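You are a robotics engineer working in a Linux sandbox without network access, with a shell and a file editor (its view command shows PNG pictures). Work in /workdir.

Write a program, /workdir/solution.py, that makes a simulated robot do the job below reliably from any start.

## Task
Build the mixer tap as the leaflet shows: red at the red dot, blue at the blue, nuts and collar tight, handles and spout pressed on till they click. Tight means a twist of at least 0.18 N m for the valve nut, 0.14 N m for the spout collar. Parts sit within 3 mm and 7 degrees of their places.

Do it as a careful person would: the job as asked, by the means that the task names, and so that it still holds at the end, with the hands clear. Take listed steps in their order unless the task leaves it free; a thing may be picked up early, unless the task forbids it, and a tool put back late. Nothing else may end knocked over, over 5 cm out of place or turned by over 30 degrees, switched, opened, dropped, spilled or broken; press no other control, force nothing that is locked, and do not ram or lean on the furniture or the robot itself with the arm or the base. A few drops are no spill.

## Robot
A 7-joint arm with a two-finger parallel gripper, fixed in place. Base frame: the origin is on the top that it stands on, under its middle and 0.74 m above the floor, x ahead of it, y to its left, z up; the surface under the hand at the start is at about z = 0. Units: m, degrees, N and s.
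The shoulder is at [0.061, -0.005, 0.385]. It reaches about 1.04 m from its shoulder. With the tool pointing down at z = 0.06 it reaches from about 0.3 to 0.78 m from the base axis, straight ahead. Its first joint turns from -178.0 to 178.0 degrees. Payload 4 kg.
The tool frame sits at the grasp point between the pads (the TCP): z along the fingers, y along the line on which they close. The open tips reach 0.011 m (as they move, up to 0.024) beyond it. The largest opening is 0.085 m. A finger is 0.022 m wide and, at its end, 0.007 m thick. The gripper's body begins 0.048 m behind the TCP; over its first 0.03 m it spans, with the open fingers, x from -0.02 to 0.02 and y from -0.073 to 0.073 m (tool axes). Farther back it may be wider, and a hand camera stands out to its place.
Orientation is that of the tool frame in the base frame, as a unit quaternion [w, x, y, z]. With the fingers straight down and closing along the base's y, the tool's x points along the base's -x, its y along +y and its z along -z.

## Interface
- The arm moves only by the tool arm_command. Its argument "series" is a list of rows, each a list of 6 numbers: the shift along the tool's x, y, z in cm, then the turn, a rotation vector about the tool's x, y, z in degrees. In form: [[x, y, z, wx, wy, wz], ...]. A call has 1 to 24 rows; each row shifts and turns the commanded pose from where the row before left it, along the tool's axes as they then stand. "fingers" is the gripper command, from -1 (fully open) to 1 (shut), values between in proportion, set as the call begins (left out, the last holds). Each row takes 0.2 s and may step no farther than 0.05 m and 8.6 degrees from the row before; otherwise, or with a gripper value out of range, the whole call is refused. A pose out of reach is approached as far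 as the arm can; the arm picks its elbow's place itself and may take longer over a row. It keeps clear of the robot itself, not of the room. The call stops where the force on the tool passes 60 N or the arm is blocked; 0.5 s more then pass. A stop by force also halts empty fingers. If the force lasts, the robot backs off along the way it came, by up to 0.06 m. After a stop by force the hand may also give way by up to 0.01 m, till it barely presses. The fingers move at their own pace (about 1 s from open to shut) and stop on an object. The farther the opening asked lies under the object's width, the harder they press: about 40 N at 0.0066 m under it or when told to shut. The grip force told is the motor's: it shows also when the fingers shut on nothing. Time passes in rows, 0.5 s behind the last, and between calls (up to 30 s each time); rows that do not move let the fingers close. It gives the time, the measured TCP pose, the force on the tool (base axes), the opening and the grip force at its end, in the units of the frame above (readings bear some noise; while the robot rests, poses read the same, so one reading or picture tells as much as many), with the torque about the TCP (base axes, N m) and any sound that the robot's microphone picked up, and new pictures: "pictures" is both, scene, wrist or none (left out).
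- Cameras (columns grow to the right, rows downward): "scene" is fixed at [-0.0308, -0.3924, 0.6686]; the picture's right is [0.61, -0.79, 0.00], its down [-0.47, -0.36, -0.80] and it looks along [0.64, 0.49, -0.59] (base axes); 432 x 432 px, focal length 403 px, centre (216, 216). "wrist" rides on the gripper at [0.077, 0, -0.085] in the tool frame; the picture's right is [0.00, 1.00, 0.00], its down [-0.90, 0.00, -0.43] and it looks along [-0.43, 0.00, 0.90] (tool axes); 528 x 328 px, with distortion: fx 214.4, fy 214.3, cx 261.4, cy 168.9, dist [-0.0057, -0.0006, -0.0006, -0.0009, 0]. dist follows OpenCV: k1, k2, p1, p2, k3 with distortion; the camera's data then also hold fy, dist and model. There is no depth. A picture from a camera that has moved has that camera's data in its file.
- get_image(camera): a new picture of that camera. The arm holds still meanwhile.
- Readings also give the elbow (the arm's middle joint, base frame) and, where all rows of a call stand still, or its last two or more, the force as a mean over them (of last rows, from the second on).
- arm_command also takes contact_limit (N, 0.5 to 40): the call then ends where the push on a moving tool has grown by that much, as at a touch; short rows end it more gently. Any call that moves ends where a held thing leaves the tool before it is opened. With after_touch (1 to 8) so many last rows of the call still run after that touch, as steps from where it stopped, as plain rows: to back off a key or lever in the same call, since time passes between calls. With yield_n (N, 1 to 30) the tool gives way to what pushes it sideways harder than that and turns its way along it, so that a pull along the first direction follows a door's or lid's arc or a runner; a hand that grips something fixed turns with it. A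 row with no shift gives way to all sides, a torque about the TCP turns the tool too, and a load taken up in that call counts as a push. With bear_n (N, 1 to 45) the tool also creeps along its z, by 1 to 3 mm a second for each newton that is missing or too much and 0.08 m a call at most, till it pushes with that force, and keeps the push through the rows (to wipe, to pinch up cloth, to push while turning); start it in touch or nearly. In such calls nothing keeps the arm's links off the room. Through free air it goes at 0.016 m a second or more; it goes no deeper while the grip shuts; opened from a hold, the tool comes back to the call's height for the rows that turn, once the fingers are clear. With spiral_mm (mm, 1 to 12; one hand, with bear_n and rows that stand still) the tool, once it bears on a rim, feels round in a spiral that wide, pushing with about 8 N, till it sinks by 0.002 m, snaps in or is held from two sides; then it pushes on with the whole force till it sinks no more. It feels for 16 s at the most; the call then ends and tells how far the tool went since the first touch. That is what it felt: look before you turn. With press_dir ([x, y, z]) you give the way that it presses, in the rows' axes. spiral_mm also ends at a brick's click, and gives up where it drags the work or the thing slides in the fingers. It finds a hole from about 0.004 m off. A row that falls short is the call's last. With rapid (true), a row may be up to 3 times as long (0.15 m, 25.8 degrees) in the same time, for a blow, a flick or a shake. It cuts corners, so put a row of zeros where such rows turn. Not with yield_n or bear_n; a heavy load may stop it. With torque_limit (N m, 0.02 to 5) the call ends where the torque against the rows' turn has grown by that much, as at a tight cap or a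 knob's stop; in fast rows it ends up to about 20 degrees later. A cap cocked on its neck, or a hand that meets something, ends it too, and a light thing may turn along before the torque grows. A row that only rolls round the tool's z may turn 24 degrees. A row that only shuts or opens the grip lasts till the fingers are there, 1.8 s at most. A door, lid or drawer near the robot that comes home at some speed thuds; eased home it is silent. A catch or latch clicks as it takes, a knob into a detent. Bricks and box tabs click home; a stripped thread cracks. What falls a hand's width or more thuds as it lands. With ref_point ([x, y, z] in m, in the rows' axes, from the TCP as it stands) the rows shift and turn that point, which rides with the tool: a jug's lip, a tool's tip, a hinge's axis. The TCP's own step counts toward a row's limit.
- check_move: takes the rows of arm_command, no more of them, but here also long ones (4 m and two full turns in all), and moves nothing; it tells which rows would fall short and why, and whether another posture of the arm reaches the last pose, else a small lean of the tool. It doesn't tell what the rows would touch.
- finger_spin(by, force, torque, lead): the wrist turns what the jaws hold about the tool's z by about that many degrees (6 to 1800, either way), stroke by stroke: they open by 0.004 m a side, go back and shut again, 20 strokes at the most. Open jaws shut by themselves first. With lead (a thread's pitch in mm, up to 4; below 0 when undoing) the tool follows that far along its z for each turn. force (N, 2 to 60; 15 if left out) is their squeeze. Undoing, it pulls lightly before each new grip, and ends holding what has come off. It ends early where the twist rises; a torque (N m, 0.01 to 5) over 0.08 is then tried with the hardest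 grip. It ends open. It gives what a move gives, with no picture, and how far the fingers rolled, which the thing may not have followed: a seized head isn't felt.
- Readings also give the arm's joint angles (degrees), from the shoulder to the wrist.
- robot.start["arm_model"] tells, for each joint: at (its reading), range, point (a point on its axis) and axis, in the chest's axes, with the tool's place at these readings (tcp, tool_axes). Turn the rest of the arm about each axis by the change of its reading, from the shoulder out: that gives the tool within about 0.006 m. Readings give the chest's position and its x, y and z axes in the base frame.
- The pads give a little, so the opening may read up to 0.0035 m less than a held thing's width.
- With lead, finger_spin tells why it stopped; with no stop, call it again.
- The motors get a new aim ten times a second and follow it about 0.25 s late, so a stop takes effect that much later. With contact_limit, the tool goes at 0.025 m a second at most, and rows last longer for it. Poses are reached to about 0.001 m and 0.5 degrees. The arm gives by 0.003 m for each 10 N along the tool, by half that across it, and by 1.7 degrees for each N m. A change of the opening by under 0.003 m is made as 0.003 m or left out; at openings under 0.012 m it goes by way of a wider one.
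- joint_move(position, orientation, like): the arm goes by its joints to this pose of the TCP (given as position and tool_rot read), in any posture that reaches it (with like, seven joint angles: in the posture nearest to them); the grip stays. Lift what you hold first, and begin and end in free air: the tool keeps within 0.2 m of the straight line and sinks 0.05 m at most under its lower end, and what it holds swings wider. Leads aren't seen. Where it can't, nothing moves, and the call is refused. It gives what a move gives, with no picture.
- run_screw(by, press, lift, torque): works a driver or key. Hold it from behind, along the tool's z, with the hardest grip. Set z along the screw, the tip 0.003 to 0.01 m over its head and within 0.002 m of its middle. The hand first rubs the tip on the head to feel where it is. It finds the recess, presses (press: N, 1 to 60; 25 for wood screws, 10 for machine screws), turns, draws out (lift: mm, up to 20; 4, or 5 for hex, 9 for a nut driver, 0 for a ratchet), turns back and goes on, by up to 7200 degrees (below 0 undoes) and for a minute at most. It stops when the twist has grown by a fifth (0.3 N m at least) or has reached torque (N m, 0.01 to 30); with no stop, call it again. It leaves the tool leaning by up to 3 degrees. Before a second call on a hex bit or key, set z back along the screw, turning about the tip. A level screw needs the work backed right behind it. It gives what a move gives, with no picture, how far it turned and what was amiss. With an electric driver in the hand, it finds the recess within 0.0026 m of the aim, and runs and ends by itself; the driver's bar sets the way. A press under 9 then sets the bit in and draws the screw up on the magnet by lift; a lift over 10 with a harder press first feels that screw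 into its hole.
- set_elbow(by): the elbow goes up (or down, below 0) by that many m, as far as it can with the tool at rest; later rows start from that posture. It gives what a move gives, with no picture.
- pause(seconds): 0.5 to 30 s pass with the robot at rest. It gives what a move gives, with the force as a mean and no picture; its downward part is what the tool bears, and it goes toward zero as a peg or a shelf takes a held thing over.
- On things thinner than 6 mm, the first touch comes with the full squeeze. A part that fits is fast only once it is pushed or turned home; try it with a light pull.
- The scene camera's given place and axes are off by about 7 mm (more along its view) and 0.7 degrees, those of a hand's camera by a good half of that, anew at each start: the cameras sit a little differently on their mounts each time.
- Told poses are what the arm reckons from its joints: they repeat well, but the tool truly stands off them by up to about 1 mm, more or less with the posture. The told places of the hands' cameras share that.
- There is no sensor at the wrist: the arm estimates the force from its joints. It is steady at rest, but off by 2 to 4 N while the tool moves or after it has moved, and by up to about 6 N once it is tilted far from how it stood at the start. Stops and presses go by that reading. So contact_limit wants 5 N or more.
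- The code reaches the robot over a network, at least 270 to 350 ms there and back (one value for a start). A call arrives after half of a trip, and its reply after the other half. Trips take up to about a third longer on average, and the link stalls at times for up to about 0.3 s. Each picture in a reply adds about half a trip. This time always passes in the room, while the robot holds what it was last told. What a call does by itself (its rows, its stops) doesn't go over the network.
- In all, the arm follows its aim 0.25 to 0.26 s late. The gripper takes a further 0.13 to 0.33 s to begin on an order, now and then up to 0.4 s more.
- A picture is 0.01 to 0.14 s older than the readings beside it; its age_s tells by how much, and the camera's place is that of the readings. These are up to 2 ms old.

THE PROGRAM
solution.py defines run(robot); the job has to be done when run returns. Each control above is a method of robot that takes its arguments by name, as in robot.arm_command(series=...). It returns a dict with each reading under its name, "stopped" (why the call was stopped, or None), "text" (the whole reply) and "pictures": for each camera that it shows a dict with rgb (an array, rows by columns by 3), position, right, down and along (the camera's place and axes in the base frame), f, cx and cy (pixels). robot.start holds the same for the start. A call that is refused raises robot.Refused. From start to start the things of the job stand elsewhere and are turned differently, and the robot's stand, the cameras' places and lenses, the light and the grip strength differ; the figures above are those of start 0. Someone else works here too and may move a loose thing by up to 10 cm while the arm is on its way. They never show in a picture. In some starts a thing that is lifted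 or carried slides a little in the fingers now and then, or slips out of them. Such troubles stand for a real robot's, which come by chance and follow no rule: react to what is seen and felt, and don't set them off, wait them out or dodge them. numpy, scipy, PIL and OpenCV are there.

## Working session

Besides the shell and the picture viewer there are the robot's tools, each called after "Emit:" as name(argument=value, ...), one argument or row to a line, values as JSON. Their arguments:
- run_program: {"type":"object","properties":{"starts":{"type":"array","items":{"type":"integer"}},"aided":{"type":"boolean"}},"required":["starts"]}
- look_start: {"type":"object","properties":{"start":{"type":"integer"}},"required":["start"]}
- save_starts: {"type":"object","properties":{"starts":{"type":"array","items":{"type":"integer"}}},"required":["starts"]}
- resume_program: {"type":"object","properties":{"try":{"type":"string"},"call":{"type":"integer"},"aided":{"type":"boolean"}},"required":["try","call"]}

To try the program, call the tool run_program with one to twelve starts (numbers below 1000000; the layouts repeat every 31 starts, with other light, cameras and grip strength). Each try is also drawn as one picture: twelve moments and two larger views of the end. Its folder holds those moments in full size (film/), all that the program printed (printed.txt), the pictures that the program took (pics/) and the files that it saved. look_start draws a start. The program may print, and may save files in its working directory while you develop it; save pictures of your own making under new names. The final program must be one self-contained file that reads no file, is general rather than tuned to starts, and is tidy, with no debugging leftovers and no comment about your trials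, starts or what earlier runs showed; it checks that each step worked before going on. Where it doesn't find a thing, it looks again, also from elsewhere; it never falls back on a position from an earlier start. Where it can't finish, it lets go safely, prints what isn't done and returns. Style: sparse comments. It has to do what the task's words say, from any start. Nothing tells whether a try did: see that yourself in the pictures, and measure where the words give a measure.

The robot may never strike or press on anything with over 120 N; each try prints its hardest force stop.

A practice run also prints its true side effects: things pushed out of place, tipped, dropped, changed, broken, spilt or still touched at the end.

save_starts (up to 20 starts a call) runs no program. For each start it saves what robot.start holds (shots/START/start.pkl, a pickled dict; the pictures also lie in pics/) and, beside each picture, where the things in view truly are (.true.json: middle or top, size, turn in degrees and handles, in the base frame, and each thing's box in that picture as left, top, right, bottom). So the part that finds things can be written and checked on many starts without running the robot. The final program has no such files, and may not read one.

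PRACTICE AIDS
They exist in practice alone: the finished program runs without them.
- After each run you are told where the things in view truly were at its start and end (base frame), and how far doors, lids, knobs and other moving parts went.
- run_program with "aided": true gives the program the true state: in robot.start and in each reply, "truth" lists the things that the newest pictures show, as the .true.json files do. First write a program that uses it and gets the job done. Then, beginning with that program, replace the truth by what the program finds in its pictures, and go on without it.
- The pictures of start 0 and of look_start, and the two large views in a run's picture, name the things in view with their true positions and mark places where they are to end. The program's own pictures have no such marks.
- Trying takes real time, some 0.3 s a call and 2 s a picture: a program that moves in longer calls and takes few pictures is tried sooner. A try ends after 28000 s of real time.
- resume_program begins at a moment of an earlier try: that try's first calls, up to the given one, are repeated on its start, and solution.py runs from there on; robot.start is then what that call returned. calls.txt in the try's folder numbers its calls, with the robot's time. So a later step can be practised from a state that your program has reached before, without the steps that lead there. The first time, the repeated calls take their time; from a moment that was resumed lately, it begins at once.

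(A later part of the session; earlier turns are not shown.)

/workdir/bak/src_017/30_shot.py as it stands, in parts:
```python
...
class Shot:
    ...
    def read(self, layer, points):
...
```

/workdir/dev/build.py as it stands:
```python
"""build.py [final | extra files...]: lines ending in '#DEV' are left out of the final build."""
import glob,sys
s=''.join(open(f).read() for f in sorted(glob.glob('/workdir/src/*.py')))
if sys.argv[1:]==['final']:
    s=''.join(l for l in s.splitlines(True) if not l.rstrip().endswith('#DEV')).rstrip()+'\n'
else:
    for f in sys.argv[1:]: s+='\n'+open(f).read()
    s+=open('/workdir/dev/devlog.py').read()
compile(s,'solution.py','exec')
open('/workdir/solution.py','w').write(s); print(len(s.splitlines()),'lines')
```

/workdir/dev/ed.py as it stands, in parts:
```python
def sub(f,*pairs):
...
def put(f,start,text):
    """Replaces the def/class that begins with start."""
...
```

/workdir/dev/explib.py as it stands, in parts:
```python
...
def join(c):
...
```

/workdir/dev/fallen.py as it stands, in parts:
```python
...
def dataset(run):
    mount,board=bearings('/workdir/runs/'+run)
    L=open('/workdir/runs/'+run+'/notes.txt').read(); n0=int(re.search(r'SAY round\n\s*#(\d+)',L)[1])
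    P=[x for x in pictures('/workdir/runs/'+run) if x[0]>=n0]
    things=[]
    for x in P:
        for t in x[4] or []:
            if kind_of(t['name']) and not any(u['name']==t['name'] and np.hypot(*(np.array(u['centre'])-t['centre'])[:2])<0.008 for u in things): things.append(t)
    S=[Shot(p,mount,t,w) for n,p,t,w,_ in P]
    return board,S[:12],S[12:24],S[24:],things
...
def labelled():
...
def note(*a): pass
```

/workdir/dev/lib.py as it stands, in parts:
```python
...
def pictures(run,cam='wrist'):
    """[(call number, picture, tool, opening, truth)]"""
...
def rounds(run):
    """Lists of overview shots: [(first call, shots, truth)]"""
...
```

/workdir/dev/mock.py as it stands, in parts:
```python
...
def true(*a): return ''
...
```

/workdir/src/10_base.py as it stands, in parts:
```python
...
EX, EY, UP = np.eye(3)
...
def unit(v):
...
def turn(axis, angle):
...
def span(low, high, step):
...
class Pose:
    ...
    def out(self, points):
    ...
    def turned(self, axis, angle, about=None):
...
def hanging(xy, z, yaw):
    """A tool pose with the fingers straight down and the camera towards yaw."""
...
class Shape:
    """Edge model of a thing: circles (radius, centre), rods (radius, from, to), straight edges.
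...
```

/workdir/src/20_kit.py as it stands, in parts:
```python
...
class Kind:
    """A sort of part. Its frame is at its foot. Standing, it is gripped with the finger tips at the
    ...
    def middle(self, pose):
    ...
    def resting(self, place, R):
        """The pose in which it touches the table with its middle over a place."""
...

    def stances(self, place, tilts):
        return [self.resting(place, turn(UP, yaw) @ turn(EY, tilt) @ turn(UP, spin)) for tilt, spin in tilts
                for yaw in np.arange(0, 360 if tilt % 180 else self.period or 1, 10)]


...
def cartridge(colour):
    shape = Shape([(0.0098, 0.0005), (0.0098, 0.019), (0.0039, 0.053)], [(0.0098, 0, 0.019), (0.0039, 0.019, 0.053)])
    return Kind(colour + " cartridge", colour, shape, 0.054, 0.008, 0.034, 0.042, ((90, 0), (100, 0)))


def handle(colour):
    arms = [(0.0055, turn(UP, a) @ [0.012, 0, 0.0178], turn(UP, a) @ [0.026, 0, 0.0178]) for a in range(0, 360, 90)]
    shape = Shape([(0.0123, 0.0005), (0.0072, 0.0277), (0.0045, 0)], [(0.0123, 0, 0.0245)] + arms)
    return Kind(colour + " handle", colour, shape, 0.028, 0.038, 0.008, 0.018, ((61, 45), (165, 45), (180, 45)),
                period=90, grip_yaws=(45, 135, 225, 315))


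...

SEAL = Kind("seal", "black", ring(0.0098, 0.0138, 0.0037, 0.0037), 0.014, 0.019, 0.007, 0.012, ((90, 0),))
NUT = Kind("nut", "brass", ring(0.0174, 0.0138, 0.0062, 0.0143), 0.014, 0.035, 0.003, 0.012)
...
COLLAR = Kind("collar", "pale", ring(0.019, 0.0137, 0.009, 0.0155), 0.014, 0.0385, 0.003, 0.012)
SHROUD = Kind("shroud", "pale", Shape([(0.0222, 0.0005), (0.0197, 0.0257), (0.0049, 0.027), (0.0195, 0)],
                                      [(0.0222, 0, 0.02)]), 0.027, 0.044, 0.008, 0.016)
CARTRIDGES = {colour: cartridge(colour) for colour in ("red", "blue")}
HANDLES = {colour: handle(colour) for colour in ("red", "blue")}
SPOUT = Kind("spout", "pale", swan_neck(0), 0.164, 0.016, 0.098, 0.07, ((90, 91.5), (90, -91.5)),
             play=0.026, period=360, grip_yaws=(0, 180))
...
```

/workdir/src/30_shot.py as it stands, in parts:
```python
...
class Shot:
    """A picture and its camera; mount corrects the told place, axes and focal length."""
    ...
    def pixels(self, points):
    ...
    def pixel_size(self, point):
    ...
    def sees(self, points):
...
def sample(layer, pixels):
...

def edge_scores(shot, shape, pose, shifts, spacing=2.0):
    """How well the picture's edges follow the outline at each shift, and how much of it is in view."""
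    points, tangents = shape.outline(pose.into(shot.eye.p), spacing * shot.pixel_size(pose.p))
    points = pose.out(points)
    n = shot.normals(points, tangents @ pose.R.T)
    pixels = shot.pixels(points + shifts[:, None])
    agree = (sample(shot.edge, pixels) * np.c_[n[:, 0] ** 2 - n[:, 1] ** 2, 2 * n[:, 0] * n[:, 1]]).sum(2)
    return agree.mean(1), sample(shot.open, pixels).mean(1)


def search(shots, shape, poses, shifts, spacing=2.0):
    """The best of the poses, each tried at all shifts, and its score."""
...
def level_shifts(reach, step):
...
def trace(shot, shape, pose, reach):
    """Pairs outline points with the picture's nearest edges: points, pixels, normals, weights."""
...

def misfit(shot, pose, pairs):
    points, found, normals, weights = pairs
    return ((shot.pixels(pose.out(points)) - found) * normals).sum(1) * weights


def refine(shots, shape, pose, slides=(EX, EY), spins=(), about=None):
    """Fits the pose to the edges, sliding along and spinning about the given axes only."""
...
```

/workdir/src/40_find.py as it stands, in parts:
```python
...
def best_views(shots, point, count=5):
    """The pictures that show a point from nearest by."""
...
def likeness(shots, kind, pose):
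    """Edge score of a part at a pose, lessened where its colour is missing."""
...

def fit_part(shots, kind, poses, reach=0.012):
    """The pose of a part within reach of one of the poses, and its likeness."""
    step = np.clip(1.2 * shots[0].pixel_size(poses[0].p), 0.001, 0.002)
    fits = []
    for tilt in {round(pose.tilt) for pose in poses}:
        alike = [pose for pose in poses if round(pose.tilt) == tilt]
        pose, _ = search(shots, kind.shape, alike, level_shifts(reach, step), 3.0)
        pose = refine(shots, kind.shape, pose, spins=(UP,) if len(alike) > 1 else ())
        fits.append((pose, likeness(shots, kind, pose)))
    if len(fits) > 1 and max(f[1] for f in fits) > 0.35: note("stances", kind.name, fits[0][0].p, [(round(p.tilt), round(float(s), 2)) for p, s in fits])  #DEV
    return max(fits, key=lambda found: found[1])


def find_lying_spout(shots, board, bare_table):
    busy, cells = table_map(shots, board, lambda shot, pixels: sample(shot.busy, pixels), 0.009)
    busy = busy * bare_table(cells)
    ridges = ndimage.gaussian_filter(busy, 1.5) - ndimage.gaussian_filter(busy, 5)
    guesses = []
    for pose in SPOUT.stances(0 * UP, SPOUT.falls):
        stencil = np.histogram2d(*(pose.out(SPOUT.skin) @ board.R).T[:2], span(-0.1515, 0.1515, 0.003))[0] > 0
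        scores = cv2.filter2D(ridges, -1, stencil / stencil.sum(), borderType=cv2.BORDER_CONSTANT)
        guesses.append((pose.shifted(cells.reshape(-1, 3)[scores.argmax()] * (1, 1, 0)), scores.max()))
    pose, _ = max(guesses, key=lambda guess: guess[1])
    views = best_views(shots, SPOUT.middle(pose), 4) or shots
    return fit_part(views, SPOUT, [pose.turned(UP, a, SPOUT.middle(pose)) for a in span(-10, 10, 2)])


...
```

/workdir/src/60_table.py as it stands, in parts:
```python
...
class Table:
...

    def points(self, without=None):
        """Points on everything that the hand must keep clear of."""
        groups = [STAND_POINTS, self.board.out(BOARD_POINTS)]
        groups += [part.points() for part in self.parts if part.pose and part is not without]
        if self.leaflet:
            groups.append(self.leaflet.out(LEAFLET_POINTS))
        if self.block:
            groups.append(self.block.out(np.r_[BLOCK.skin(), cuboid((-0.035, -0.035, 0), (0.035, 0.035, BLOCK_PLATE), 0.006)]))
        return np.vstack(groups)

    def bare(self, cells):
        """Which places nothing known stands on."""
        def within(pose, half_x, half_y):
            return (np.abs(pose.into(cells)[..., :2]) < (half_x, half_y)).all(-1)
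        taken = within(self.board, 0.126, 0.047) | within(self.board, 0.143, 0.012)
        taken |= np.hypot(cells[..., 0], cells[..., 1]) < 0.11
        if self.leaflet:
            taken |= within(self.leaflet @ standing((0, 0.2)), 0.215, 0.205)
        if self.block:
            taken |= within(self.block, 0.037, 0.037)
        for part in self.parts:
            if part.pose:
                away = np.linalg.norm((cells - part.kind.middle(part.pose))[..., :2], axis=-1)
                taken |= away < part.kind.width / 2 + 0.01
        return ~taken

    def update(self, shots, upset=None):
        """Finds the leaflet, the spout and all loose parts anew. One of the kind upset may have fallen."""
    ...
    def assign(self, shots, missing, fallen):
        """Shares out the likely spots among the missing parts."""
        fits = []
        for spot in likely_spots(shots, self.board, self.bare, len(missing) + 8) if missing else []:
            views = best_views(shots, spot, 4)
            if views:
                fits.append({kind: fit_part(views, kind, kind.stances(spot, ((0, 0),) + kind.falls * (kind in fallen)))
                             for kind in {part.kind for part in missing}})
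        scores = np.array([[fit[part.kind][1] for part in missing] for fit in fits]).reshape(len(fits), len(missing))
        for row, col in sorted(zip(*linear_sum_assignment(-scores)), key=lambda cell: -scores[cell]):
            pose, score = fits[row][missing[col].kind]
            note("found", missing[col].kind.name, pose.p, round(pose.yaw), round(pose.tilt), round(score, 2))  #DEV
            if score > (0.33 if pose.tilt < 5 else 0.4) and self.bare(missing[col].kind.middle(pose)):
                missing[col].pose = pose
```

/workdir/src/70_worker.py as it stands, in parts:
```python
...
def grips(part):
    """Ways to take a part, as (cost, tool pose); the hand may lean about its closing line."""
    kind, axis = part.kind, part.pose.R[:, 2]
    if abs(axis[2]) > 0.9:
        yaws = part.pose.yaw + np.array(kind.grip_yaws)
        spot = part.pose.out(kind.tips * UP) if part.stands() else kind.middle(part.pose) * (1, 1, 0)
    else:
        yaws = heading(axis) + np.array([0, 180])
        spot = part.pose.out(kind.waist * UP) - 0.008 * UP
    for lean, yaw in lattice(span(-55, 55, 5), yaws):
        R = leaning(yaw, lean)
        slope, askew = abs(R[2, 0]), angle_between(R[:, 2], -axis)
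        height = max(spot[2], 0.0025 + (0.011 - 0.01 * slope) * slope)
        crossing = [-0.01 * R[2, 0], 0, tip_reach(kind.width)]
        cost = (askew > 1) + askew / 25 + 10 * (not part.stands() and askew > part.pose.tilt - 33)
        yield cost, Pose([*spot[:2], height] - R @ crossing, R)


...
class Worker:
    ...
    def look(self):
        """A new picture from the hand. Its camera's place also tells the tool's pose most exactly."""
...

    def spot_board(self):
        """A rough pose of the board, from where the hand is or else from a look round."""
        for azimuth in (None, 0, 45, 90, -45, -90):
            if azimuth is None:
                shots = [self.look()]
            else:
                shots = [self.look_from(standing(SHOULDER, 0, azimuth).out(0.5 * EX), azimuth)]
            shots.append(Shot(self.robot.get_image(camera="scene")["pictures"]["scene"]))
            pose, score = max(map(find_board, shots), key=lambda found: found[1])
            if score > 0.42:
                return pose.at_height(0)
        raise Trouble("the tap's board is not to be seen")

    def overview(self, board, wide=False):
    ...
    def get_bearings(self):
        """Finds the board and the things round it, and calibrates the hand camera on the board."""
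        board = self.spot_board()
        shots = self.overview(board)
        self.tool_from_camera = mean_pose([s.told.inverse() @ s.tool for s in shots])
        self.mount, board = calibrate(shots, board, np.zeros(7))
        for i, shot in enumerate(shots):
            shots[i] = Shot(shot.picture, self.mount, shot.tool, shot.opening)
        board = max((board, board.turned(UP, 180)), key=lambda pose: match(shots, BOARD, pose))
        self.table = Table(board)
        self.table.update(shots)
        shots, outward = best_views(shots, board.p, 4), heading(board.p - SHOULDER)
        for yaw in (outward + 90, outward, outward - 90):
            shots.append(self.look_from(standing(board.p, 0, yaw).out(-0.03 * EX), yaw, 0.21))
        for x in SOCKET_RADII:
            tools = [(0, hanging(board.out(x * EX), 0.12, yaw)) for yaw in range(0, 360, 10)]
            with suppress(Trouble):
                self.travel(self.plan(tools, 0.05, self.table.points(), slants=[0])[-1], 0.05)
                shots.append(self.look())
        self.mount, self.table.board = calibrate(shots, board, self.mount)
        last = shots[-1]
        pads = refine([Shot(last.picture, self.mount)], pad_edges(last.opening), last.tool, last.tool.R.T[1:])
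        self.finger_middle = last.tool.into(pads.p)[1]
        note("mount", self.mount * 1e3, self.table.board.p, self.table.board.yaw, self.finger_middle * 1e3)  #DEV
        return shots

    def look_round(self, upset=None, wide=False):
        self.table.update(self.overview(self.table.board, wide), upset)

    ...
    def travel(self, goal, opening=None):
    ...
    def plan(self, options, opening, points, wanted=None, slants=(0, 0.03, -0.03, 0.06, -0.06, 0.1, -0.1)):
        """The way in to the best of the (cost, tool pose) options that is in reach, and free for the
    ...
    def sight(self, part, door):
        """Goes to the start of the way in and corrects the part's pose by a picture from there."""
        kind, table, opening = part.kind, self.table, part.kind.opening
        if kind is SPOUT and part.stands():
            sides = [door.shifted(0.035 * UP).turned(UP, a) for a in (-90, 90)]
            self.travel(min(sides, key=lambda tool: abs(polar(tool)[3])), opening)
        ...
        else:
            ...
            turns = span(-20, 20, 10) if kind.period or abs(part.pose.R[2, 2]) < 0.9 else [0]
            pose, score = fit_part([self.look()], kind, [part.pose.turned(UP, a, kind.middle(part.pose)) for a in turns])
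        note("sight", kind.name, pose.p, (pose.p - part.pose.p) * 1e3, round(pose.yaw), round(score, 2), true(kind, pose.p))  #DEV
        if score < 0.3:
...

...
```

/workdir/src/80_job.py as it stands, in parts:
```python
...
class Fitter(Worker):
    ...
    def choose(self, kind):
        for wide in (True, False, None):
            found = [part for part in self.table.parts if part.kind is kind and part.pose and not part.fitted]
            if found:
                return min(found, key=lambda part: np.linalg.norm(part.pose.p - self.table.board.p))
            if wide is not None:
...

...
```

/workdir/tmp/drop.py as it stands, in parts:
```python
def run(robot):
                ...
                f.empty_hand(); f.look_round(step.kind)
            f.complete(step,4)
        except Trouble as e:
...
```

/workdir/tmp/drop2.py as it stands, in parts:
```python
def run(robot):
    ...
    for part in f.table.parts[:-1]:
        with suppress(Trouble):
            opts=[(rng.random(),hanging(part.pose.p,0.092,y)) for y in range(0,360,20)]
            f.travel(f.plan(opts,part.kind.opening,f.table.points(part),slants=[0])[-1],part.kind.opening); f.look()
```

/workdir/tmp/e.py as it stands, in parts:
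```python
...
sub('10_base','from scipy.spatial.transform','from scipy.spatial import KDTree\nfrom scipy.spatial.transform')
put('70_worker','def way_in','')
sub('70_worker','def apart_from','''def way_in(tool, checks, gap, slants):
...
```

```bash
cd /workdir && python - <<'E'
import sys,re; sys.path.insert(0,'dev')
from ed import *
sub('20_kit','((61, 45), (165, 45), (180, 45))','((88, 45), (40, 45), (180, 45))','((90, 0), (100, 0))','((90, 0),)','turn(UP, a) @ [0.026, 0, 0.0178]','turn(UP, a) @ [0.0255, 0, 0.0178]')
sub('30_shot','''def misfit(shot, pose, pairs):''','''def evidence(shot, shape, pose):
    """Counts the outline points that lie right on an edge of their direction, against those that do not."""
    points, found, normals, weights = trace(shot, shape, pose, 2.0)
    near = np.exp(-((shot.pixels(pose.out(points)) - found) ** 2).sum(1) / 0.8)
    parallel = np.maximum((unit(sample(shot.edge, found)) * doubled(normals)).sum(1), 0) ** 4
    return (weights * near * parallel - 0.25) @ shot.sees(pose.out(points))


def misfit(shot, pose, pairs):''',
'''def edge_scores(''','''def doubled(directions):
    """Directions at twice their angle, so that opposite ones are equal."""
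    x, y = directions.T
    return np.c_[x * x - y * y, 2 * x * y]


def edge_scores(''','''    n = shot.normals(points, tangents @ pose.R.T)
''','','np.c_[n[:, 0] ** 2 - n[:, 1] ** 2, 2 * n[:, 0] * n[:, 1]]','doubled(shot.normals(points, tangents @ pose.R.T))')
put('40_find','def fit_part','''
def fit_part(shots, kind, poses, reach=0.012):
    """The pose of a part within reach of one of the poses."""
    step = np.clip(1.2 * shots[0].pixel_size(poses[0].p), reach / 12, 0.002)
    pose, _ = search(shots, kind.shape, poses, level_shifts(reach, step), 3.0)
    return refine(shots, kind.shape, pose, spins=(UP,) if len(poses) > 1 else ())


def find_part(shots, kind, spot, fallen):
    """The pose of a part near a spot, and its likeness. If it may have fallen, all its stances are tried."""
    poses = [fit_part(shots, kind, kind.stances(spot, 0, 0))]
    if fallen:
        poses += [fit_part(shots, kind, kind.stances(spot, *fall), 0.01 + kind.height / 4) for fall in kind.falls]
        poses.sort(key=lambda pose: sum(evidence(shot, kind.shape, pose) for shot in shots))
    return poses[-1], likeness(shots, kind, poses[-1])
''')
put('20_kit','def stances','''
    def stances(self, place, tilt, spin):
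        return [self.resting(place, turn(UP, yaw) @ turn(EY, tilt) @ turn(UP, spin))
                for yaw in range(0, 360 if tilt % 180 else self.period or 1, 10)]
''')
sub('40_find','for pose in SPOUT.stances(0 * UP, SPOUT.falls):','for pose in (pose for fall in SPOUT.falls for pose in SPOUT.stances(0 * UP, *fall)):',
'''    return fit_part(views, SPOUT, [pose.turned(UP, a, SPOUT.middle(pose)) for a in span(-10, 10, 2)])
''','''    pose = fit_part(views, SPOUT, [pose.turned(UP, a, SPOUT.middle(pose)) for a in span(-10, 10, 2)])
    return pose, likeness(views, SPOUT, pose)
''')
sub('60_table','''{kind: fit_part(views, kind, kind.stances(spot, ((0, 0),) + kind.falls * (kind in fallen)))
                             for kind in {part.kind for part in missing}}''','''{kind: find_part(views, kind, spot, kind in fallen) for kind in {p.kind for p in missing}}''',
'''            pose, score = fits[row][missing[col].kind]
''','''            kind = missing[col].kind
            pose, score = fits[row][kind]
''',
'''score > (0.33 if pose.tilt < 5 else 0.4) and self.bare(missing[col].kind.middle(pose))''','''score > (0.26 if kind.colour in HANDLES else 0.33) and self.bare(kind.middle(pose), 0.002)''',
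'def bare(self, cells):','def bare(self, cells, margin=0.01):','part.kind.width / 2 + 0.01','max(part.kind.width / 2, 0.01) + margin')
sub('70_worker','askew > part.pose.tilt - 33','askew > max(part.pose.tilt, 90) - 33',
'''            pose, score = fit_part([self.look()], kind, [part.pose.turned(UP, a, kind.middle(part.pose)) for a in turns])
''','''            shots = [self.look()]
            pose = fit_part(shots, kind, [part.pose.turned(UP, a, kind.middle(part.pose)) for a in turns])
            score = likeness(shots, kind, pose)
''','''            tools = [(0, hanging(board.out(x * EX), 0.12, yaw)) for yaw in range(0, 360, 10)]
            with suppress(Trouble):
                self.travel(self.plan(tools, 0.05, self.table.points(), slants=[0])[-1], 0.05)
                shots.append(self.look())
''','''            with suppress(Trouble):
                shots.append(self.look_closely(board.out(x * EX)))
''','''    def spot_board(self):''','''    def look_closely(self, place):
        tools = [(0, hanging(place, 0.12, yaw)) for yaw in range(0, 360, 10)]
        self.travel(self.plan(tools, 0.05, self.table.points(), slants=[0])[-1], 0.05)
        return self.look()

    def spot_board(self):''')
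put('70_worker','def look_round','''
    def look_round(self, upset, wide=False):
        """Finds the loose things anew, with a closer look at how those of the upset kind lie."""
        shots = self.overview(self.table.board, wide)
        self.table.update(shots, upset)
        for part in [] if upset is SPOUT else self.table.loose(upset):
            with suppress(Trouble):
                spot = upset.middle(part.pose)
                part.pose, _ = find_part([self.look_closely(spot)] + best_views(shots, spot, 3), upset, spot, True)
                note("SAY close", round(part.pose.tilt), true(upset, spot)[-34:])  #DEV
''')
sub('60_table','''    def points(self, without=None):''','''    def loose(self, kind):
        return [part for part in self.parts if part.kind is kind and part.pose and not part.fitted]

    def points(self, without=None):''')
sub('80_job','''            found = [part for part in self.table.parts if part.kind is kind and part.pose and not part.fitted]
            if found:
                return min(found, key''','''            if self.table.loose(kind):
                return min(self.table.loose(kind), key''')
E
cat > tmp/t7.py <<'E'
exec(open('/workdir/dev/fallen.py').read())
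o=[]
for i,k,t,c,(board,A,B,H,_) in labelled():
    near=[s for s in best_views(H,c,1) if np.linalg.norm(s.eye.p-c)<0.23]; t0=time.time()
    p,s=find_part(best_views(A,c,4),k,c,True); t1=time.time()-t0
    q,s2=find_part(near+best_views(A,c,3),k,k.middle(p),True)
    o.append('%d %s %d:%d/%d %.2f %.1fs'%(i,k.name[-4:],t,round(p.tilt),round(q.tilt),s,t1))
print(' | '.join(o))
E
python tmp/t7.py
```

```text
0 ndle 180:180/180 0.59 1.2s | 1 ndle 180:180/180 0.57 1.0s | 2 idge 0:0/0 0.48 0.6s | 3 nut 180:180/180 0.84 0.5s | 4 roud 0:0/180 0.49 0.3s | 5 nut 0:0/0 0.90 0.5s | 6 roud 180:180/180 0.71 0.9s | 7 seal 90:90/90 0.48 0.4s | 8 llar 180:180/180 0.62 0.5s | 9 seal 90:90/90 0.65 0.4s | 10 idge 90:90/90 0.53 0.8s | 14 roud 0:0/0 0.46 0.9s | 15 ndle 61:88/88 0.42 1.0s | 16 ndle 180:180/180 0.42 1.1s | 17 nut 180:180/180 0.81 0.3s | 18 nut 0:0/0 0.88 0.4s | 19 seal 0:0/0 0.80 0.3s | 20 llar 180:180/180 0.59 0.5s | 21 roud 0:0/0 0.44 0.5s | 22 idge 90:90/90 0.43 0.7s | 23 bush 90:90/90 0.59 0.5s | 24 idge 90:90/90 0.46 0.8s | 30 ndle 0:0/0 0.53 1.4s | 31 nut 180:180/180 0.75 0.6s | 32 nut 0:0/0 0.75 0.4s | 33 llar 180:180/180 0.53 0.5s | 34 seal 90:90/90 0.61 0.4s | 35 ndle 0:40/40 0.37 1.4s | 36 bush 90:90/90 0.61 0.5s | 37 idge 90:90/90 0.47 0.8s | 42 ndle 0:0/0 0.48 1.6s | 43 nut 180:180/180 0.80 0.6s | 45 roud 180:0/180 0.46 0.6s | 46 roud 180:180/180 0.64 0.7s | 47 llar 0:0/0 0.71 0.4s | 48 seal 90:90/90 0.61 0.3s | 49 idge 90:90/90 0.69 0.3s | 50 idge 90:90/90 0.59 0.8s
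```

```bash
cd /workdir && cat > tmp/t10.py <<'E'
exec(open('/workdir/dev/fallen.py').read())
import dataclasses,os
D=[]
for i,k,t,c,(board,A,B,H,_) in labelled():
    if k is SHROUD: D.append((t,c,[s for s in best_views(H,c,1) if np.linalg.norm(s.eye.p-c)<0.23],best_views(A,c,4),None))
for run in sorted(glob.glob('runs/01[78]_*')):
    if not os.path.exists(run+'/notes.txt'): continue
    L=open(run+'/notes.txt').read()
    M=re.findall(r'#(\d+) get_i.*\nsight shroud.*TRUE \[(\S+), (\S+)\] yaw \S+ tilt (\d+)',L)
    if not M: continue
    mount,board,R=rounds(run[5:]); P={n:(p,t,w) for n,p,t,w,_ in pictures(run)}
    for n,x,y,t in M:
        n=int(n); c=np.array([float(x),float(y),0.012]); r=[r for r in R if r[0][0]<n][-1]
        same=any('shroud' in th['name'] and np.hypot(*(c-th['centre'])[:2])<0.002 for x in r for th in x[4])
        D.append((int(t),c,[Shot(P[n][0],mount,*P[n][1:])],best_views([Shot(p,mount,t_,w) for _,p,t_,w,_ in r],c,4) if same else [],c))
for name,circ in (('now',SHROUD.shape.circles),('x3',SHROUD.shape.circles+[(0.0049,0.027)]*2),('x5',SHROUD.shape.circles+[(0.0049,0.027)]*4)):
    k=dataclasses.replace(SHROUD,shape=Shape(circ,SHROUD.shape.rods)); o={0:[],180:[]}; err=[]
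    for t,c,N,V,tr in D:
        for W in (V,N+V[:3]):
            if not W: continue
            e=[sum(evidence(s,k.shape,p) for s in W) for p in (fit_part(W,k,k.stances(c,a,0)) for a in (0,180))]
            o[t].append(round(e[0]-e[1]))
        if tr is not None and t==0: err.append(round(1e3*np.hypot(*(fit_part(N,k,k.stances(c+[0.002,0.001,0],0,0)).p-tr)[:2]),1))
    print(name,sorted(o[0]),sorted(o[180]),np.array(sorted(err)))
E
python tmp/t10.py
```

```text
Traceback (most recent call last):
  File "/workdir/tmp/t10.py", line 22, in <module>
    o[t].append(round(e[0]-e[1]))
    ~^^^
KeyError: 90
```

```bash
cd /workdir && sed -i 's/o={0:\[\],180:\[\]}/o={0:[],90:[],180:[]}/' tmp/t10.py && python tmp/t10.py
```

```text
now [-10, -10, -6, 5, 12, 12, 13, 13, 13, 15, 17, 17, 18, 19, 19, 20, 20, 21, 22, 22, 23, 26, 29, 31, 31, 32, 33, 33, 33, 34, 34, 35, 38, 39, 39, 40, 40, 40, 43, 45, 45, 46, 51, 52, 55, 57, 57, 57, 59, 67, 71, 84] [-94, -82, -54, -49, -48, -47, -42, 0] [0.1 0.2 0.4 0.4 0.5 0.5 0.5 0.5 0.5 0.6 0.6 0.6 0.9 1.1 1.2 1.3 1.4 1.4 1.4 1.7 2.1 3.2 3.2 3.2 3.3 4.1]
x3 [2, 5, 5, 23, 25, 26, 29, 29, 31, 31, 31, 34, 45, 45, 48, 50, 52, 52, 53, 55, 57, 59, 59, 60, 61, 61, 63, 63, 65, 69, 73, 73, 75, 75, 79, 79, 81, 82, 83, 86, 87, 88, 92, 95, 97, 100, 102, 103, 120, 138, 142, 143] [-143, -129, -74, -62, -59, -58, -51, -10] [0.2 0.2 0.2 0.3 0.3 0.3 0.4 0.5 0.5 0.5 0.5 0.5 0.5 0.5 0.5 0.6 0.6 0.6 0.7 0.8 0.9 0.9 1.  1.1 1.1 2.2]
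x5 [-7, 20, 20, 33, 37, 45, 47, 47, 48, 51, 53, 55, 59, 66, 71, 75, 78, 79, 82, 83, 84, 85, 86, 86, 86, 86, 94, 97, 100, 101, 105, 115, 116, 116, 117, 124, 124, 125, 126, 127, 127, 137, 137, 142, 147, 148, 152, 155, 184, 202, 210, 213] [-160, -153, -83, -82, -73, -62, -47, -20] [0.1 0.2 0.2 0.2 0.3 0.3 0.4 0.4 0.5 0.5 0.5 0.5 0.5 0.5 0.5 0.5 0.5 0.6 0.6 0.6 0.7 0.8 0.9 1.  1.1 2.1]
```

```bash
cd /workdir && python - <<'E'
import sys,re; sys.path.insert(0,'dev')
from ed import *
sub('20_kit','''SHROUD = Kind("shroud", "pale", Shape([(0.0222, 0.0005), (0.0197, 0.0257), (0.0049, 0.027), (0.0195, 0)],
''','''# Chrome mirrors the table, so the shroud's hole is its surest edge and counts four times.
SHROUD = Kind("shroud", "pale", Shape([(0.0222, 0.0005), (0.0197, 0.0257), (0.0195, 0)] + 4 * [(0.0049, 0.027)],
''')
E
sed -i 's/f.complete(step,4)/f.complete(step,3)/' tmp/drop.py; python dev/build.py tmp/drop.py
```

```text
1636 lines
```

Emit:
run_program(
  starts=[1,20,26,28],
  aided=true,
)

```text
start 1: the program ran to its end; ended at 509 s after 227 calls; force stops 0; side effects: none; picture: runs/023_start1/film.png
truly, at the start (base frame, m): seat seal middle [0.43, 0.404, 0.007], turned 36.0 degrees; red cartridge middle [0.593, 0.179, 0.027], turned 117.0 degrees; valve shroud middle [0.522, 0.154, 0.014], turned 102.0 degrees; seat seal middle [0.419, 0.202, 0.007], turned 91.0 degrees; blue cartridge middle [0.557, 0.092, 0.027], turned 44.0 degrees; valve shroud middle [0.698, 0.141, 0.014], turned 9.0 degrees; spout bush middle [0.633, 0.117, 0.014], turned 180.0 degrees; valve nut middle [0.37, 0.278, 0.007], turned -77.0 degrees; red tap handle middle [0.365, 0.354, 0.014], turned -119.0 degrees; valve nut middle [0.795, 0.18, 0.007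], turned 135.0 degrees; blue tap handle middle [0.792, 0.263, 0.014], turned -153.0 degrees; spout collar middle [0.521, 0.419, 0.007], turned 160.0 degrees; swan spout middle [0.654, 0.394, 0.089], turned -103.0 degrees
truly, at the end (base frame, m): seat seal middle [0.484, 0.28, 0.047], turned 32.0 degrees; red cartridge middle [0.593, 0.179, 0.027], turned 117.0 degrees; valve shroud middle [0.522, 0.154, 0.014], turned 102.0 degrees; seat seal middle [0.493, 0.412, 0.01], turned -162.0 degrees; blue cartridge middle [0.557, 0.092, 0.027], turned 44.0 degrees; valve shroud middle [0.698, 0.141, 0.014], turned 9.0 degrees; spout bush middle [0.633, 0.117, 0.014], turned 180.0 degrees; valve nut middle [0.37, 0.278, 0.007], turned -77.0 degrees; red tap handle middle [0.365, 0.354, 0.014], turned -119.0 degrees; valve nut middle [0.795, 0.18, 0.007], turned 135.0 degrees; blue tap handle middle [0.792, 0.263, 0.014], turned -153.0 degrees; spout collar middle [0.521, 0.419, 0.007], turned 160.0 degrees; swan spout middle [0.654, 0.394, 0.089], turned -103.0 degrees; leaflet middle [0.623, 0.589, 0.133], turned -1.0 degrees; spout block middle [0.7, 0.383, 0.024], turned -13.0 degrees
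Trying the seal again: no free way for the hand.
Trying the seal again: no free way for the hand.
seal no free way for the hand

start 20: the program ran to its end; ended at 858 s after 348 calls; force stops 0; side effects: none; picture: runs/023_start20/film.png
truly, at the start (base frame, m): seat seal middle [0.125, -0.227, 0.007], turned 141.0 degrees; red cartridge middle [0.218, -0.717, 0.027], turned 139.0 degrees; valve shroud middle [0.285, -0.175, 0.014], turned -102.0 degrees; seat seal middle [0.168, -0.49, 0.007], turned -36.0 degrees; blue cartridge middle [0.209, -0.286, 0.027], turned -112.0 degrees; valve shroud middle [0.09, -0.574, 0.014], turned -19.0 degrees; spout bush middle [0.292, -0.691, 0.014], turned 121.0 degrees; valve nut middle [0.311, -0.087, 0.007], turned 120.0 degrees; red tap handle middle [0.337, -0.256, 0.014], turned -113.0 degrees; valve nut middle [0.219, -0.766, 0.007], turned 175.0 degrees; blue tap handle middle [0.36, -0.674, 0.014], turned 25.0 degrees; spout collar middle [0.304, -0.403, 0.007], turned -111.0 degrees; swan spout middle [0.392, -0.53, 0.089], turned 171.0 degrees; leaflet middle [0.564, -0.41, 0.133], turned -91.0 degrees; spout block middle [0.385, -0.576, 0.024], turned -99.0 degrees
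truly, at the end (base frame, m): seat seal middle [0.231, -0.384, 0.047], turned 152.0 degrees; red cartridge middle [0.218, -0.717, 0.027], turned 139.0 degrees; valve shroud middle [0.285, -0.175, 0.014], turned -102.0 degrees; seat seal middle [0.197, -0.363, 0.023], turned -151.0 degrees; blue cartridge middle [0.209, -0.286, 0.027], turned -112.0 degrees; valve shroud middle [0.09, -0.574, 0.014], turned -19.0 degrees; spout bush middle [0.292, -0.691, 0.014], turned 121.0 degrees; valve nut middle [0.311, -0.087, 0.007], turned 120.0 degrees; red tap handle middle [0.337, -0.256, 0.014], turned -113.0 degrees; valve nut middle [0.219, -0.766, 0.007], turned 175.0 degrees; blue tap handle middle [0.36, -0.674, 0.014], turned 25.0 degrees; spout collar middle [0.304, -0.404, 0.007], turned -111.0 degrees; swan spout middle [0.392, -0.53, 0.089], turned 171.0 degrees; leaflet middle [0.564, -0.41, 0.133], turned -91.0 degrees; spout block middle [0.385, -0.576, 0.024], turned -99.0 degrees
Trying the seal again: stopped in row 4: the force on the tool changed by as much as was asked; the commanded pose now lies on the row's line, as far along as the tool got.
Trying the seal again: stopped in row 4: the force on the tool changed by as much as was asked; the commanded pose now lies on the row's line, as far along as the tool got.
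Trying the seal again: stopped in row 4: the force on the tool changed by as much as was asked; the commanded pose now lies on the row's line, as far along as the tool got.
seal stopped in row 4: the force on the tool changed by as much as was asked; the commanded pose now lies on the row's line, as far along as the tool got

start 26: the program ran to its end; ended at 1303 s after 620 calls; force stops 0; side effects: none; picture: runs/023_start26/film.png
truly, at the start (base frame, m): seat seal middle [0.337, 0.051, 0.007], turned 124.0 degrees; red cartridge middle [0.749, 0.213, 0.027], turned -35.0 degrees; valve shroud middle [0.623, 0.071, 0.014], turned 96.0 degrees; seat seal middle [0.829, 0.114, 0.007], turned 100.0 degrees; blue cartridge middle [0.227, 0.257, 0.027], turned -124.0 degrees; valve shroud middle [0.845, 0.178, 0.014], turned -114.0 degrees; spout bush middle [0.481, 0.078, 0.014], turned 1.0 degrees; valve nut middle [0.354, -0.054, 0.007], turned 40.0 degrees; red tap handle middle [0.332, 0.262, 0.014], turned -54.0 degrees; valve nut middle [0.745, -0.032, 0.007], turned 113.0 degrees; blue tap handle middle [0.844, 0.288, 0.014], turned -127.0 degrees; spout collar middle [0.471, 0.27, 0.007], turned -154.0 degrees; swan spout middle [0.646, 0.283, 0.089], turned -76.0 degrees
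truly, at the end (base frame, m): red cartridge middle [0.486, 0.18, 0.081], turned -40.0 degrees; valve shroud middle [0.623, 0.071, 0.014], turned 96.0 degrees; blue cartridge middle [0.635, 0.18, 0.081], turned 108.0 degrees; valve shroud middle [0.845, 0.178, 0.014], turned -114.0 degrees; spout bush middle [0.484, 0.097, 0.014], turned -24.0 degrees; valve nut middle [0.454, 0.063, 0.007], turned -3.0 degrees; red tap handle middle [0.332, 0.262, 0.014], turned -54.0 degrees; valve nut middle [0.485, 0.18, 0.071], turned -151.0 degrees; blue tap handle middle [0.844, 0.288, 0.014], turned -127.0 degrees; spout collar middle [0.471, 0.27, 0.007], turned -154.0 degrees; swan spout middle [0.646, 0.283, 0.089], turned -76.0 degrees; spout block middle [0.691, 0.294, 0.024], turned 14.0 degrees; leaflet middle [0.564, 0.502, 0.133], turned 3.0 degrees
Trying the blue cartridge again: stopped in row 3: the held thing left the tool; the commanded pose is now the measured one.
Trying the nut again: stopped in row 9: the held thing left the tool; the commanded pose is now the measured one.
Trying the nut again: stopped in row 1: the held thing left the tool; the commanded pose is now the measured one.
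nut out of reach

start 28: the program ran to its end; ended at 2638 s after 1324 calls; force stops 0; side effects: none; picture: runs/023_start28/film.png
truly, at the start (base frame, m): seat seal middle [0.376, 0.389, 0.007], turned -49.0 degrees; red cartridge middle [0.885, 0.079, 0.027], turned 77.0 degrees; valve shroud middle [0.397, 0.155, 0.014], turned 65.0 degrees; seat seal middle [0.551, 0.137, 0.007], turned 15.0 degrees; blue cartridge middle [0.293, 0.308, 0.027], turned -52.0 degrees; valve shroud middle [0.686, 0.016, 0.014], turned -106.0 degrees; spout bush middle [0.409, -0.019, 0.014], turned -54.0 degrees; valve nut middle [0.282, 0.081, 0.007], turned -163.0 degrees; red tap handle middle [0.454, 0.33, 0.014], turned 92.0 degrees; valve nut middle [0.849, 0.199, 0.007], turned 80.0 degrees; blue tap handle middle [0.846, 0.316, 0.014], turned 153.0 degrees; spout collar middle [0.531, 0.335, 0.007], turned 29.0 degrees; swan spout middle [0.643, 0.378, 0.089], turned -118.0 degrees
truly, at the end (base frame, m): valve shroud middle [0.485, 0.23, 0.074], turned -101.0 degrees; valve shroud middle [0.635, 0.23, 0.074], turned 133.0 degrees; red tap handle middle [0.485, 0.23, 0.104], turned 0.0 degrees; blue tap handle middle [0.634, 0.23, 0.104], turned -180.0 degrees; spout collar middle [0.56, 0.23, 0.071], turned -88.0 degrees; swan spout middle [0.56, 0.184, 0.129], turned 0.0 degrees; spout block middle [0.685, 0.356, 0.024], turned -28.0 degrees; leaflet middle [0.55, 0.563, 0.133], turned 1.0 degrees
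Trying the nut again: stopped in row 4: the held thing left the tool; the commanded pose is now the measured one.
Trying the nut again: the fingers did not get the nut.
Trying the collar again: stopped in row 4: the held thing left the tool; the commanded pose is now the measured one.
Trying the shroud again: stopped in row 4: the held thing left the tool; the commanded pose is now the measured one.
```

```bash
cd /workdir; python dev/s.py 023_start1 023_start20 023_start26 023_start28 | sed 's/TRUE \[[^]]*\] yaw [-0-9.]* //g; s/ z \[[^]]*\]//g; s/the commanded pose[^>]*//g; s/[-0-9.]* tilt/ t/g; s/SAY //g; s/ chk [^ ]* [^ ]*//g'
```

```text
== 023_start1
seal: T #52heard: thud <dropped t 90> <close 90 aw  t 90> <close 0 04] yaw  t 0> T hold(0.19,0.34@0) T hold(0.25,0.36@0) L4.6 L0.1
seal: plan16.0/14.0 T <dropped t 90> <close 90 w  t 90> <no free way for the hand> <close 90 w  t 90> <no free way for the hand> <close 90 w  t 90> <no free way for the hand> <cpu 152>
== 023_start20
seal: plan3.2/5.7 T #51heard: thud <dropped t 90> <close 0 aw  t 90> <stopped in row 4: the force on the tool changed by as much as was asked; the comma> T T hold(0.19,0.32@0) T hold(0.17,0.30@0) T hold(0.21,0.30@0) L4.8 L-0.4
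seal: <close 0 ] yaw  t 0> <close 0 ] yaw  t 0> <stopped in row 4: the force on the tool changed by as much as was asked; the comma> <close 0 aw  t 90> <stopped in row 4: the force on the tool changed by as much as was asked; the comma> <close 0 aw  t 90> <stopped in row 4: the force on the tool changed by as much as was asked; the comma> <cpu 290>
== 023_start26
seal: T <dropped t 90> <close 90 aw  t 90> T T L-1.2
seal: plan4.1/14.0 T #125heard: thud <dropped t 180> <close 0 ] yaw  t 180> T hold(0.26,0.38@0) L1.1
red cart: T #185heard: thud <dropped t 90> <close 90 aw  t 90> plan4.1/14.0 T T L-0.9
blue car: T plan17.6/13.9 T plan10.1/14.0 <stopped in row 3: the held thing left the tool; > <close 90 yaw  t 90> plan16.0/14.0 T plan10.1/14.0 plan9.8/14.0 T T L-0.2
nut: T <dropped t 0> <close 0 ] yaw  t 0> <close 0 54] yaw  t 0> T L0.7sssssst[0.41 0.52 0.77 0.05]
nut: T <dropped> <close 180> plan7.7/14.0 T plan10.1/14.0 plan15.7/14.0 T plan10.1/14.0 plan10.4/13.9 T plan3.1/14.0 T #545heard: thud | stopped in row 9 <stopped in row 9: the held thing left the tool; > <close 180  yaw  t 180> plan7.6/14.0 T plan11.9/14.0 plan7.4/14.0 T <stopped in row 1: the held thing left the tool; > <cpu 290>Traceback (most recent call last):
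  File "/workdir/dev/s.py", line 15, in <module>
    elif l.startswith('twists'): last=re.sub(r'\s+',' ',l[7:l.index(']')+1]); out+='t'
                                                            ~~~~~~~^^^^^
ValueError: substring not found
```

```bash
cd /workdir && sed -i "s/l\[7:l.index(\']\')+1\]/l[7:(l+']').index(']')+1]/" dev/s.py && cat > dev/ss.sh <<'E'
#!/bin/bash
python /workdir/dev/s.py "$@" | sed 's/TRUE \[[^]]*\] yaw [-0-9.]* //g; s/ z \[[^]]*\]//g; s/; the comma[^>]*//g; s/[-0-9.]* tilt/ t/g; s/SAY //g; s/ chk [^ ]* [^ ]*//g; s/the force on the tool changed by as much as was asked/touch/g; s/\/14\.0//g'
E
chmod +x dev/ss.sh; dev/ss.sh 023_start28; awk '/STEP nut/{n++} n==2' runs/023_start26/notes.txt | grep -v "fingers=-1.0\|^leaflet\|^block\|^spout\|check ser\|^found\|get_i" | awk '/#538/{f=1} f' | cut -c1-200 | sed 's/ tz [^ ]*//' | head -48
```

```text
  #538 arm_c series=7 fingers=-0.153 1144.0 [0.461,0.0008,0.0867] [-1.4,0.9,0.1] 0.0492 0.0 j[-14,46,-20,115,34,25,-33] 
sight nut [0.4622 0.0003 0.    ] [1.2986 0.1351 0.    ] 79 0.89 TRUE [0.462, 0.001] yaw 14.0 tilt 0 z [0.0, 0.014]
  #540 arm_c series=4 contact=8 1148.0 [0.4619,0.0002,0.0257] [-0.8,0.4,1.4] 0.0492 0.1 j[-9,54,-12,114,38,16,-36] 
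  #541 arm_c series=1 fingers=0.459 1149.8 [0.4616,-0.0,0.0259] [-1.8,0.2,1.4] 0.0348 42.9 j[-8,53,-11,115,38,15,-36] 
in hand [ 0.396   0.4384 25.9804] 0.0348
  #543 arm_c series=4 1152.6 [0.4621,0.0003,0.0858] [-2.0,2.0,0.2] 0.0348 42.7 j[-13,46,-19,115,34,24,-32] 
plan cost 1.2 gap 14.0 [ 0.602  17.3312  0.094   2.988  -0.159  -0.2803] [0.   0.   0.06]
  #545 arm_c series=20 1155.7 [0.5201,0.0419,0.1591] [-1.0,0.6,-0.2] 0.0233 0.0 j[-13,43,-28,101,28,43,-24] heard: thud | stopped in row 9: the held thing left the tool; the commanded pose is 
TROUBLE stopped in row 9: the held thing left the tool; the commanded pose is now the measured one
  #548 arm_c series=4 1158.3 [0.5201,0.0419,0.159] [-1.3,0.4,0.2] 0.0233 0.0 j[-13,43,-28,101,28,43,-24] 
plan cost 1.2 gap 14.0 [ 0.436   2.2546  0.12   -2.2546  0.     -0.    ] [0.   0.   0.06]
  #574 arm_c series=12 fingers=-0.176 1222.3 [0.4954,0.0168,0.1203] [-2.1,0.4,0.9] 0.0504 0.0 j[-7,42,-13,108,17,32,-17] 
SAY close 180  yaw -46.0 tilt 180 z [0.0, 0.014]
plan cost 7.6 gap 14.0 [ 0.4477  2.1165  0.0266 -2.1165  1.6619 44.9693] [0.   0.   0.06]
  #577 arm_c series=7 fingers=-0.153 1228.5 [0.5075,0.0158,0.0863] [-1.3,0.9,-0.5] 0.0504 0.0 j[-1,76,-7,49,4,100,-4] 
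sight nut [0.4964 0.0162 0.014 ] [ 0.2266 -0.3018  0.    ] 180 0.78 TRUE [0.496, 0.017] yaw -46.0 tilt 180 z [0.0, 0.014]
  #579 arm_c series=4 contact=8 1232.5 [0.5067,0.0166,0.0255] [-1.7,0.9,0.8] 0.0504 0.0 j[-1,83,-6,44,4,98,-4] 
  #580 arm_c series=3 1233.9 [0.5083,0.0163,0.0272] [-1.2,0.1,-0.4] 0.0504 0.0 j[-1,83,-6,45,4,97,-4] 
  #581 arm_c series=1 fingers=0.459 1235.5 [0.5084,0.0163,0.0274] [-0.9,0.0,0.0] 0.0348 43.0 j[-1,83,-6,45,4,97,-4] 
in hand [ 0.6077  0.4747 17.9649] 0.0348
  #583 arm_c series=4 1237.6 [0.5075,0.0165,0.0859] [-2.3,1.0,-1.0] 0.0348 42.8 j[-1,77,-7,48,4,100,-4] 
plan cost 11.9 gap 14.0 [  0.4952  -4.0974   0.0324 139.0974  29.6164  34.187 ] [0.   0.   0.06]
  #585 arm_c series=19 1243.7 [0.5536,-0.0352,0.0921] [-1.5,0.4,0.9] 0.0348 42.3 j[-30,84,-46,44,18,98,136] 
  #586 arm_c series=3 1245.1 [0.5539,-0.0347,0.0449] [-2.1,0.7,0.7] 0.0348 42.6 j[-28,88,-44,41,20,96,139] 
  #587 arm_c series=6 contact=5 1247.3 [0.5537,-0.0356,0.0302] [-1.1,1.1,1.1] 0.0348 42.4 j[-28,90,-44,40,20,96,140] stopped in row 6: the force on the tool changed by as much as was asked; th
  #588 arm_c series=1 fingers=-0.153 1248.8 [0.5537,-0.0356,0.0301] [-0.9,0.8,0.7] 0.0487 0.0 j[-28,90,-44,40,20,96,140] 
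  #589 arm_c series=3 1250.2 [0.5536,-0.0359,0.0925] [-0.1,0.6,0.0] 0.0487 0.1 j[-30,84,-45,44,18,98,137] 
  #590 set_e by=0.3 1252.2 [0.5538,-0.0356,0.0921] [-1.0,0.4,0.2] 0.0487 0.1 j[-22,78,-16,45,-6,97,149] out of reach, approached as far as the arm can: row 1
plan cost 7.4 gap 14.0 [  0.4683  -1.1684   0.0305 -43.5939 -31.0294 -32.591 ] [0.   0.   0.06]
  #592 arm_c series=24 fingers=-0.153 1258.3 [0.5295,-0.0109,0.0909] [-1.6,0.1,0.2] 0.0487 0.0 j[40,54,28,124,-58,-15,3] 
  #593 arm_c series=2 fingers=-0.153 1259.5 [0.5283,-0.0087,0.0908] [-1.4,0.4,-1.5] 0.0487 0.1 j[41,57,22,125,-63,-28,-13] 
sight nut [ 0.5444 -0.0269  0.0172] [-0.3133 -0.907   0.    ] 32 0.7 TRUE [0.54, -0.021] yaw 45.0 tilt 90 z [-0.008, 0.043]
  #595 arm_c series=4 contact=8 1264.3 [0.5277,-0.0106,0.0308] [-1.2,0.6,0.1] 0.0487 0.0 j[38,66,18,122,-58,-33,-21] 
  #596 arm_c series=1 fingers=0.459 1265.9 [0.5276,-0.0107,0.0309] [-1.5,0.6,0.3] 0.0348 42.9 j[38,66,18,122,-58,-33,-21] 
in hand [ 6.8627  0.4651 26.2101] 0.0348
  #598 arm_c series=5 1268.2 [0.5275,-0.0107,0.0914] [-1.5,-0.5,-0.3] 0.0348 0.1 j[41,57,22,126,-62,-28,-13] 
plan cost 1.1 gap 14.0 [ 0.4137 -0.0232  0.0264  0.0232 -0.0182 45.0219] [0.   0.   0.06]
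  #600 arm_c series=13 1271.0 [0.5276,-0.0108,0.0911] [-1.0,-0.4,-0.3] 0.0228 0.1 j[41,57,22,126,-62,-28,-13] stopped in row 1: the held thing left the tool; the commanded pose is now the meas
TROUBLE stopped in row 1: the held thing left the tool; the commanded pose is now the measured one
  #603 arm_c series=4 1273.7 [0.5276,-0.0108,0.0911] [-1.0,-0.3,-0.4] 0.0228 0.0 j[41,57,22,126,-62,-28,-13] 
  #617 arm_c series=4 1299.3 [0.56,0.1509,0.3091] [-0.8,0.9,0.9] 0.0852 0.0 j[-13,79,-116,78,-95,-118,175] 
  #618 arm_c series=1 1300.3 [0.56,0.1509,0.3105] [-0.9,1.5,0.6] 0.0852 0.0 j[-13,79,-116,78,-96,-118,175] 
  #619 arm_c series=4 1301.9 [0.56,0.1509,0.3105] [-1.0,1.3,0.6] 0.0852 0.1 j[-13,79,-116,78,-96,-118,175] 
  #620 arm_c series=1 1302.9 [0.56,0.1509,0.3106] [-1.0,1.4,0.6] 0.0852 0.0 j[-13,79,-116,78,-96,-118,175] 
cpu 290Traceback (most recent call last):
  File "/workdir/dev/s.py", line 15, in <module>
    elif l.startswith('twists'): last=re.sub(r'\s+',' ',l[7:l.index(']')+1]); out+='t'
                                                            ~~~~~~~^^^^^
ValueError: substring not found
```

```bash
cd /workdir && python - <<'E'
s=open('dev/s.py').read().replace("l[7:l.index(']')+1]","l[7:(l+']').index(']')+1]"); open('dev/s.py','w').write(s)
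E
dev/ss.sh 023_start28; grep -A1 "^twists" runs/023_start28/notes.txt | grep -v "^  #\|^--" | cut -c1-220
```

```text
== 023_start28
seal: T <dropped t 90> <close 0 9] yaw  t 0> <close 90 aw  t 90> plan16.3/8.8 T plan11.8 plan7.7 T T hold(0.26,0.29@0) L-0.2
seal: T #139heard: thud <dropped t 0> <close 0 24] yaw  t 0> T hold(0.22,0.33@0) L-0.6
red cart: plan3.2 T <dropped t 90> <close 90 aw  t 90> plan4.1 T T L-0.6
blue car: T <dropped t 90> <close 90 w  t 90> plan4.1 T T L0.0
nut: plan3.1 T #336heard: thud <dropped> <close 180> plan7.7 T plan10.2 plan10.2 T plan3.2 T L0.9stsststssstst[0.6 0.69 0.53 0.6 ]
nut: T #487heard: thud <dropped> <close 180> plan7.7 T plan10.2 plan10.2 T plan3.2 T <stopped in row 4: the held thing left the tool> <close 0 1] yaw  t 0> <the fingers did not get the nut> <close 0 4] yaw  t 0> T L0.7sssstsstst[0.36 0.62 0.19 0.41]
bush: T #685heard: thud | stopped in row 7 <close 0 1] yaw  t 0> T L0.1
collar: T #740heard: thud <dropped t 180> <close 180 ] yaw  t 180> plan7.7 T plan10.3 plan10.2 T plan3.2 T <stopped in row 4: the held thing left the tool> <close 0 ] yaw  t 0> T L1.1sststststsst[ 0.24 0.29 0.22 0.19 -0.09 0.26 0.69]
shroud: T #958heard: thud <dropped> <close 180> <close 0> plan8.0 T plan11.8 plan7.3 T plan3.3 T L0.0
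shroud: T <dropped> <close 180> plan7.7 T <stopped in row 4: the held thing left the tool> <close 180  yaw  t 180> plan7.7 T plan10.2 plan10.2 T plan3.2 T L0.3
red hand: T <dropped t 39> <close 40 w  t 39> T T L-0.1 click25
blue han: plan3.4 T <dropped t 0> <close 0 55] yaw  t 0> plan3.2/6.5 T L0.2 click25
spout: plan3.1 T L-0.8 click25 <cpu 486>
twists [ 0.15  0.1   0.23  0.26  0.17 -0.03  0.22  0.04  0.17 -0.04 -0.03] idle 0.12
twists [-0.06  0.12 -0.12  0.02] idle 0.14
twists [ 0.11  0.16  0.15  0.2   0.1  -0.01  0.14  0.01] idle 0.14
twists [-0.   -0.21  0.1   0.11] idle 0.11
twists [0.6  0.69 0.53 0.6 ] idle 0.12
twists [ 0.1   0.    0.08 -0.05] idle 0.16
twists [-0.04  0.06 -0.21  0.15] idle 0.15
twists [0.36 0.62 0.19 0.41] idle 0.16
twists [0.12 0.12 0.15 0.07 0.17 0.  ] idle 0.09
twists [ 0.21  0.05  0.27  0.02  0.3   0.08 -0.08  0.24  0.04  0.1   0.    0.14  0.05  0.26  0.18  0.02  0.16  0.07  0.16  0.13  0.2  -0.03  0.18  0.2   0.18  0.12  0.06  0.2   0.12  0.03  0.16  0.22  0.01
  0.14  0.2   0.36  0.1   0.12] idle 0.08
twists [0.05 0.1  0.12 0.18 0.24 0.13 0.21 0.08 0.06 0.06 0.08] idle 0.07
twists [ 0.13  0.12  0.08  0.18 -0.05  0.09 -0.03] idle 0.08
twists [ 0.24  0.29  0.22  0.19 -0.09  0.26  0.69] idle 0.12
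```

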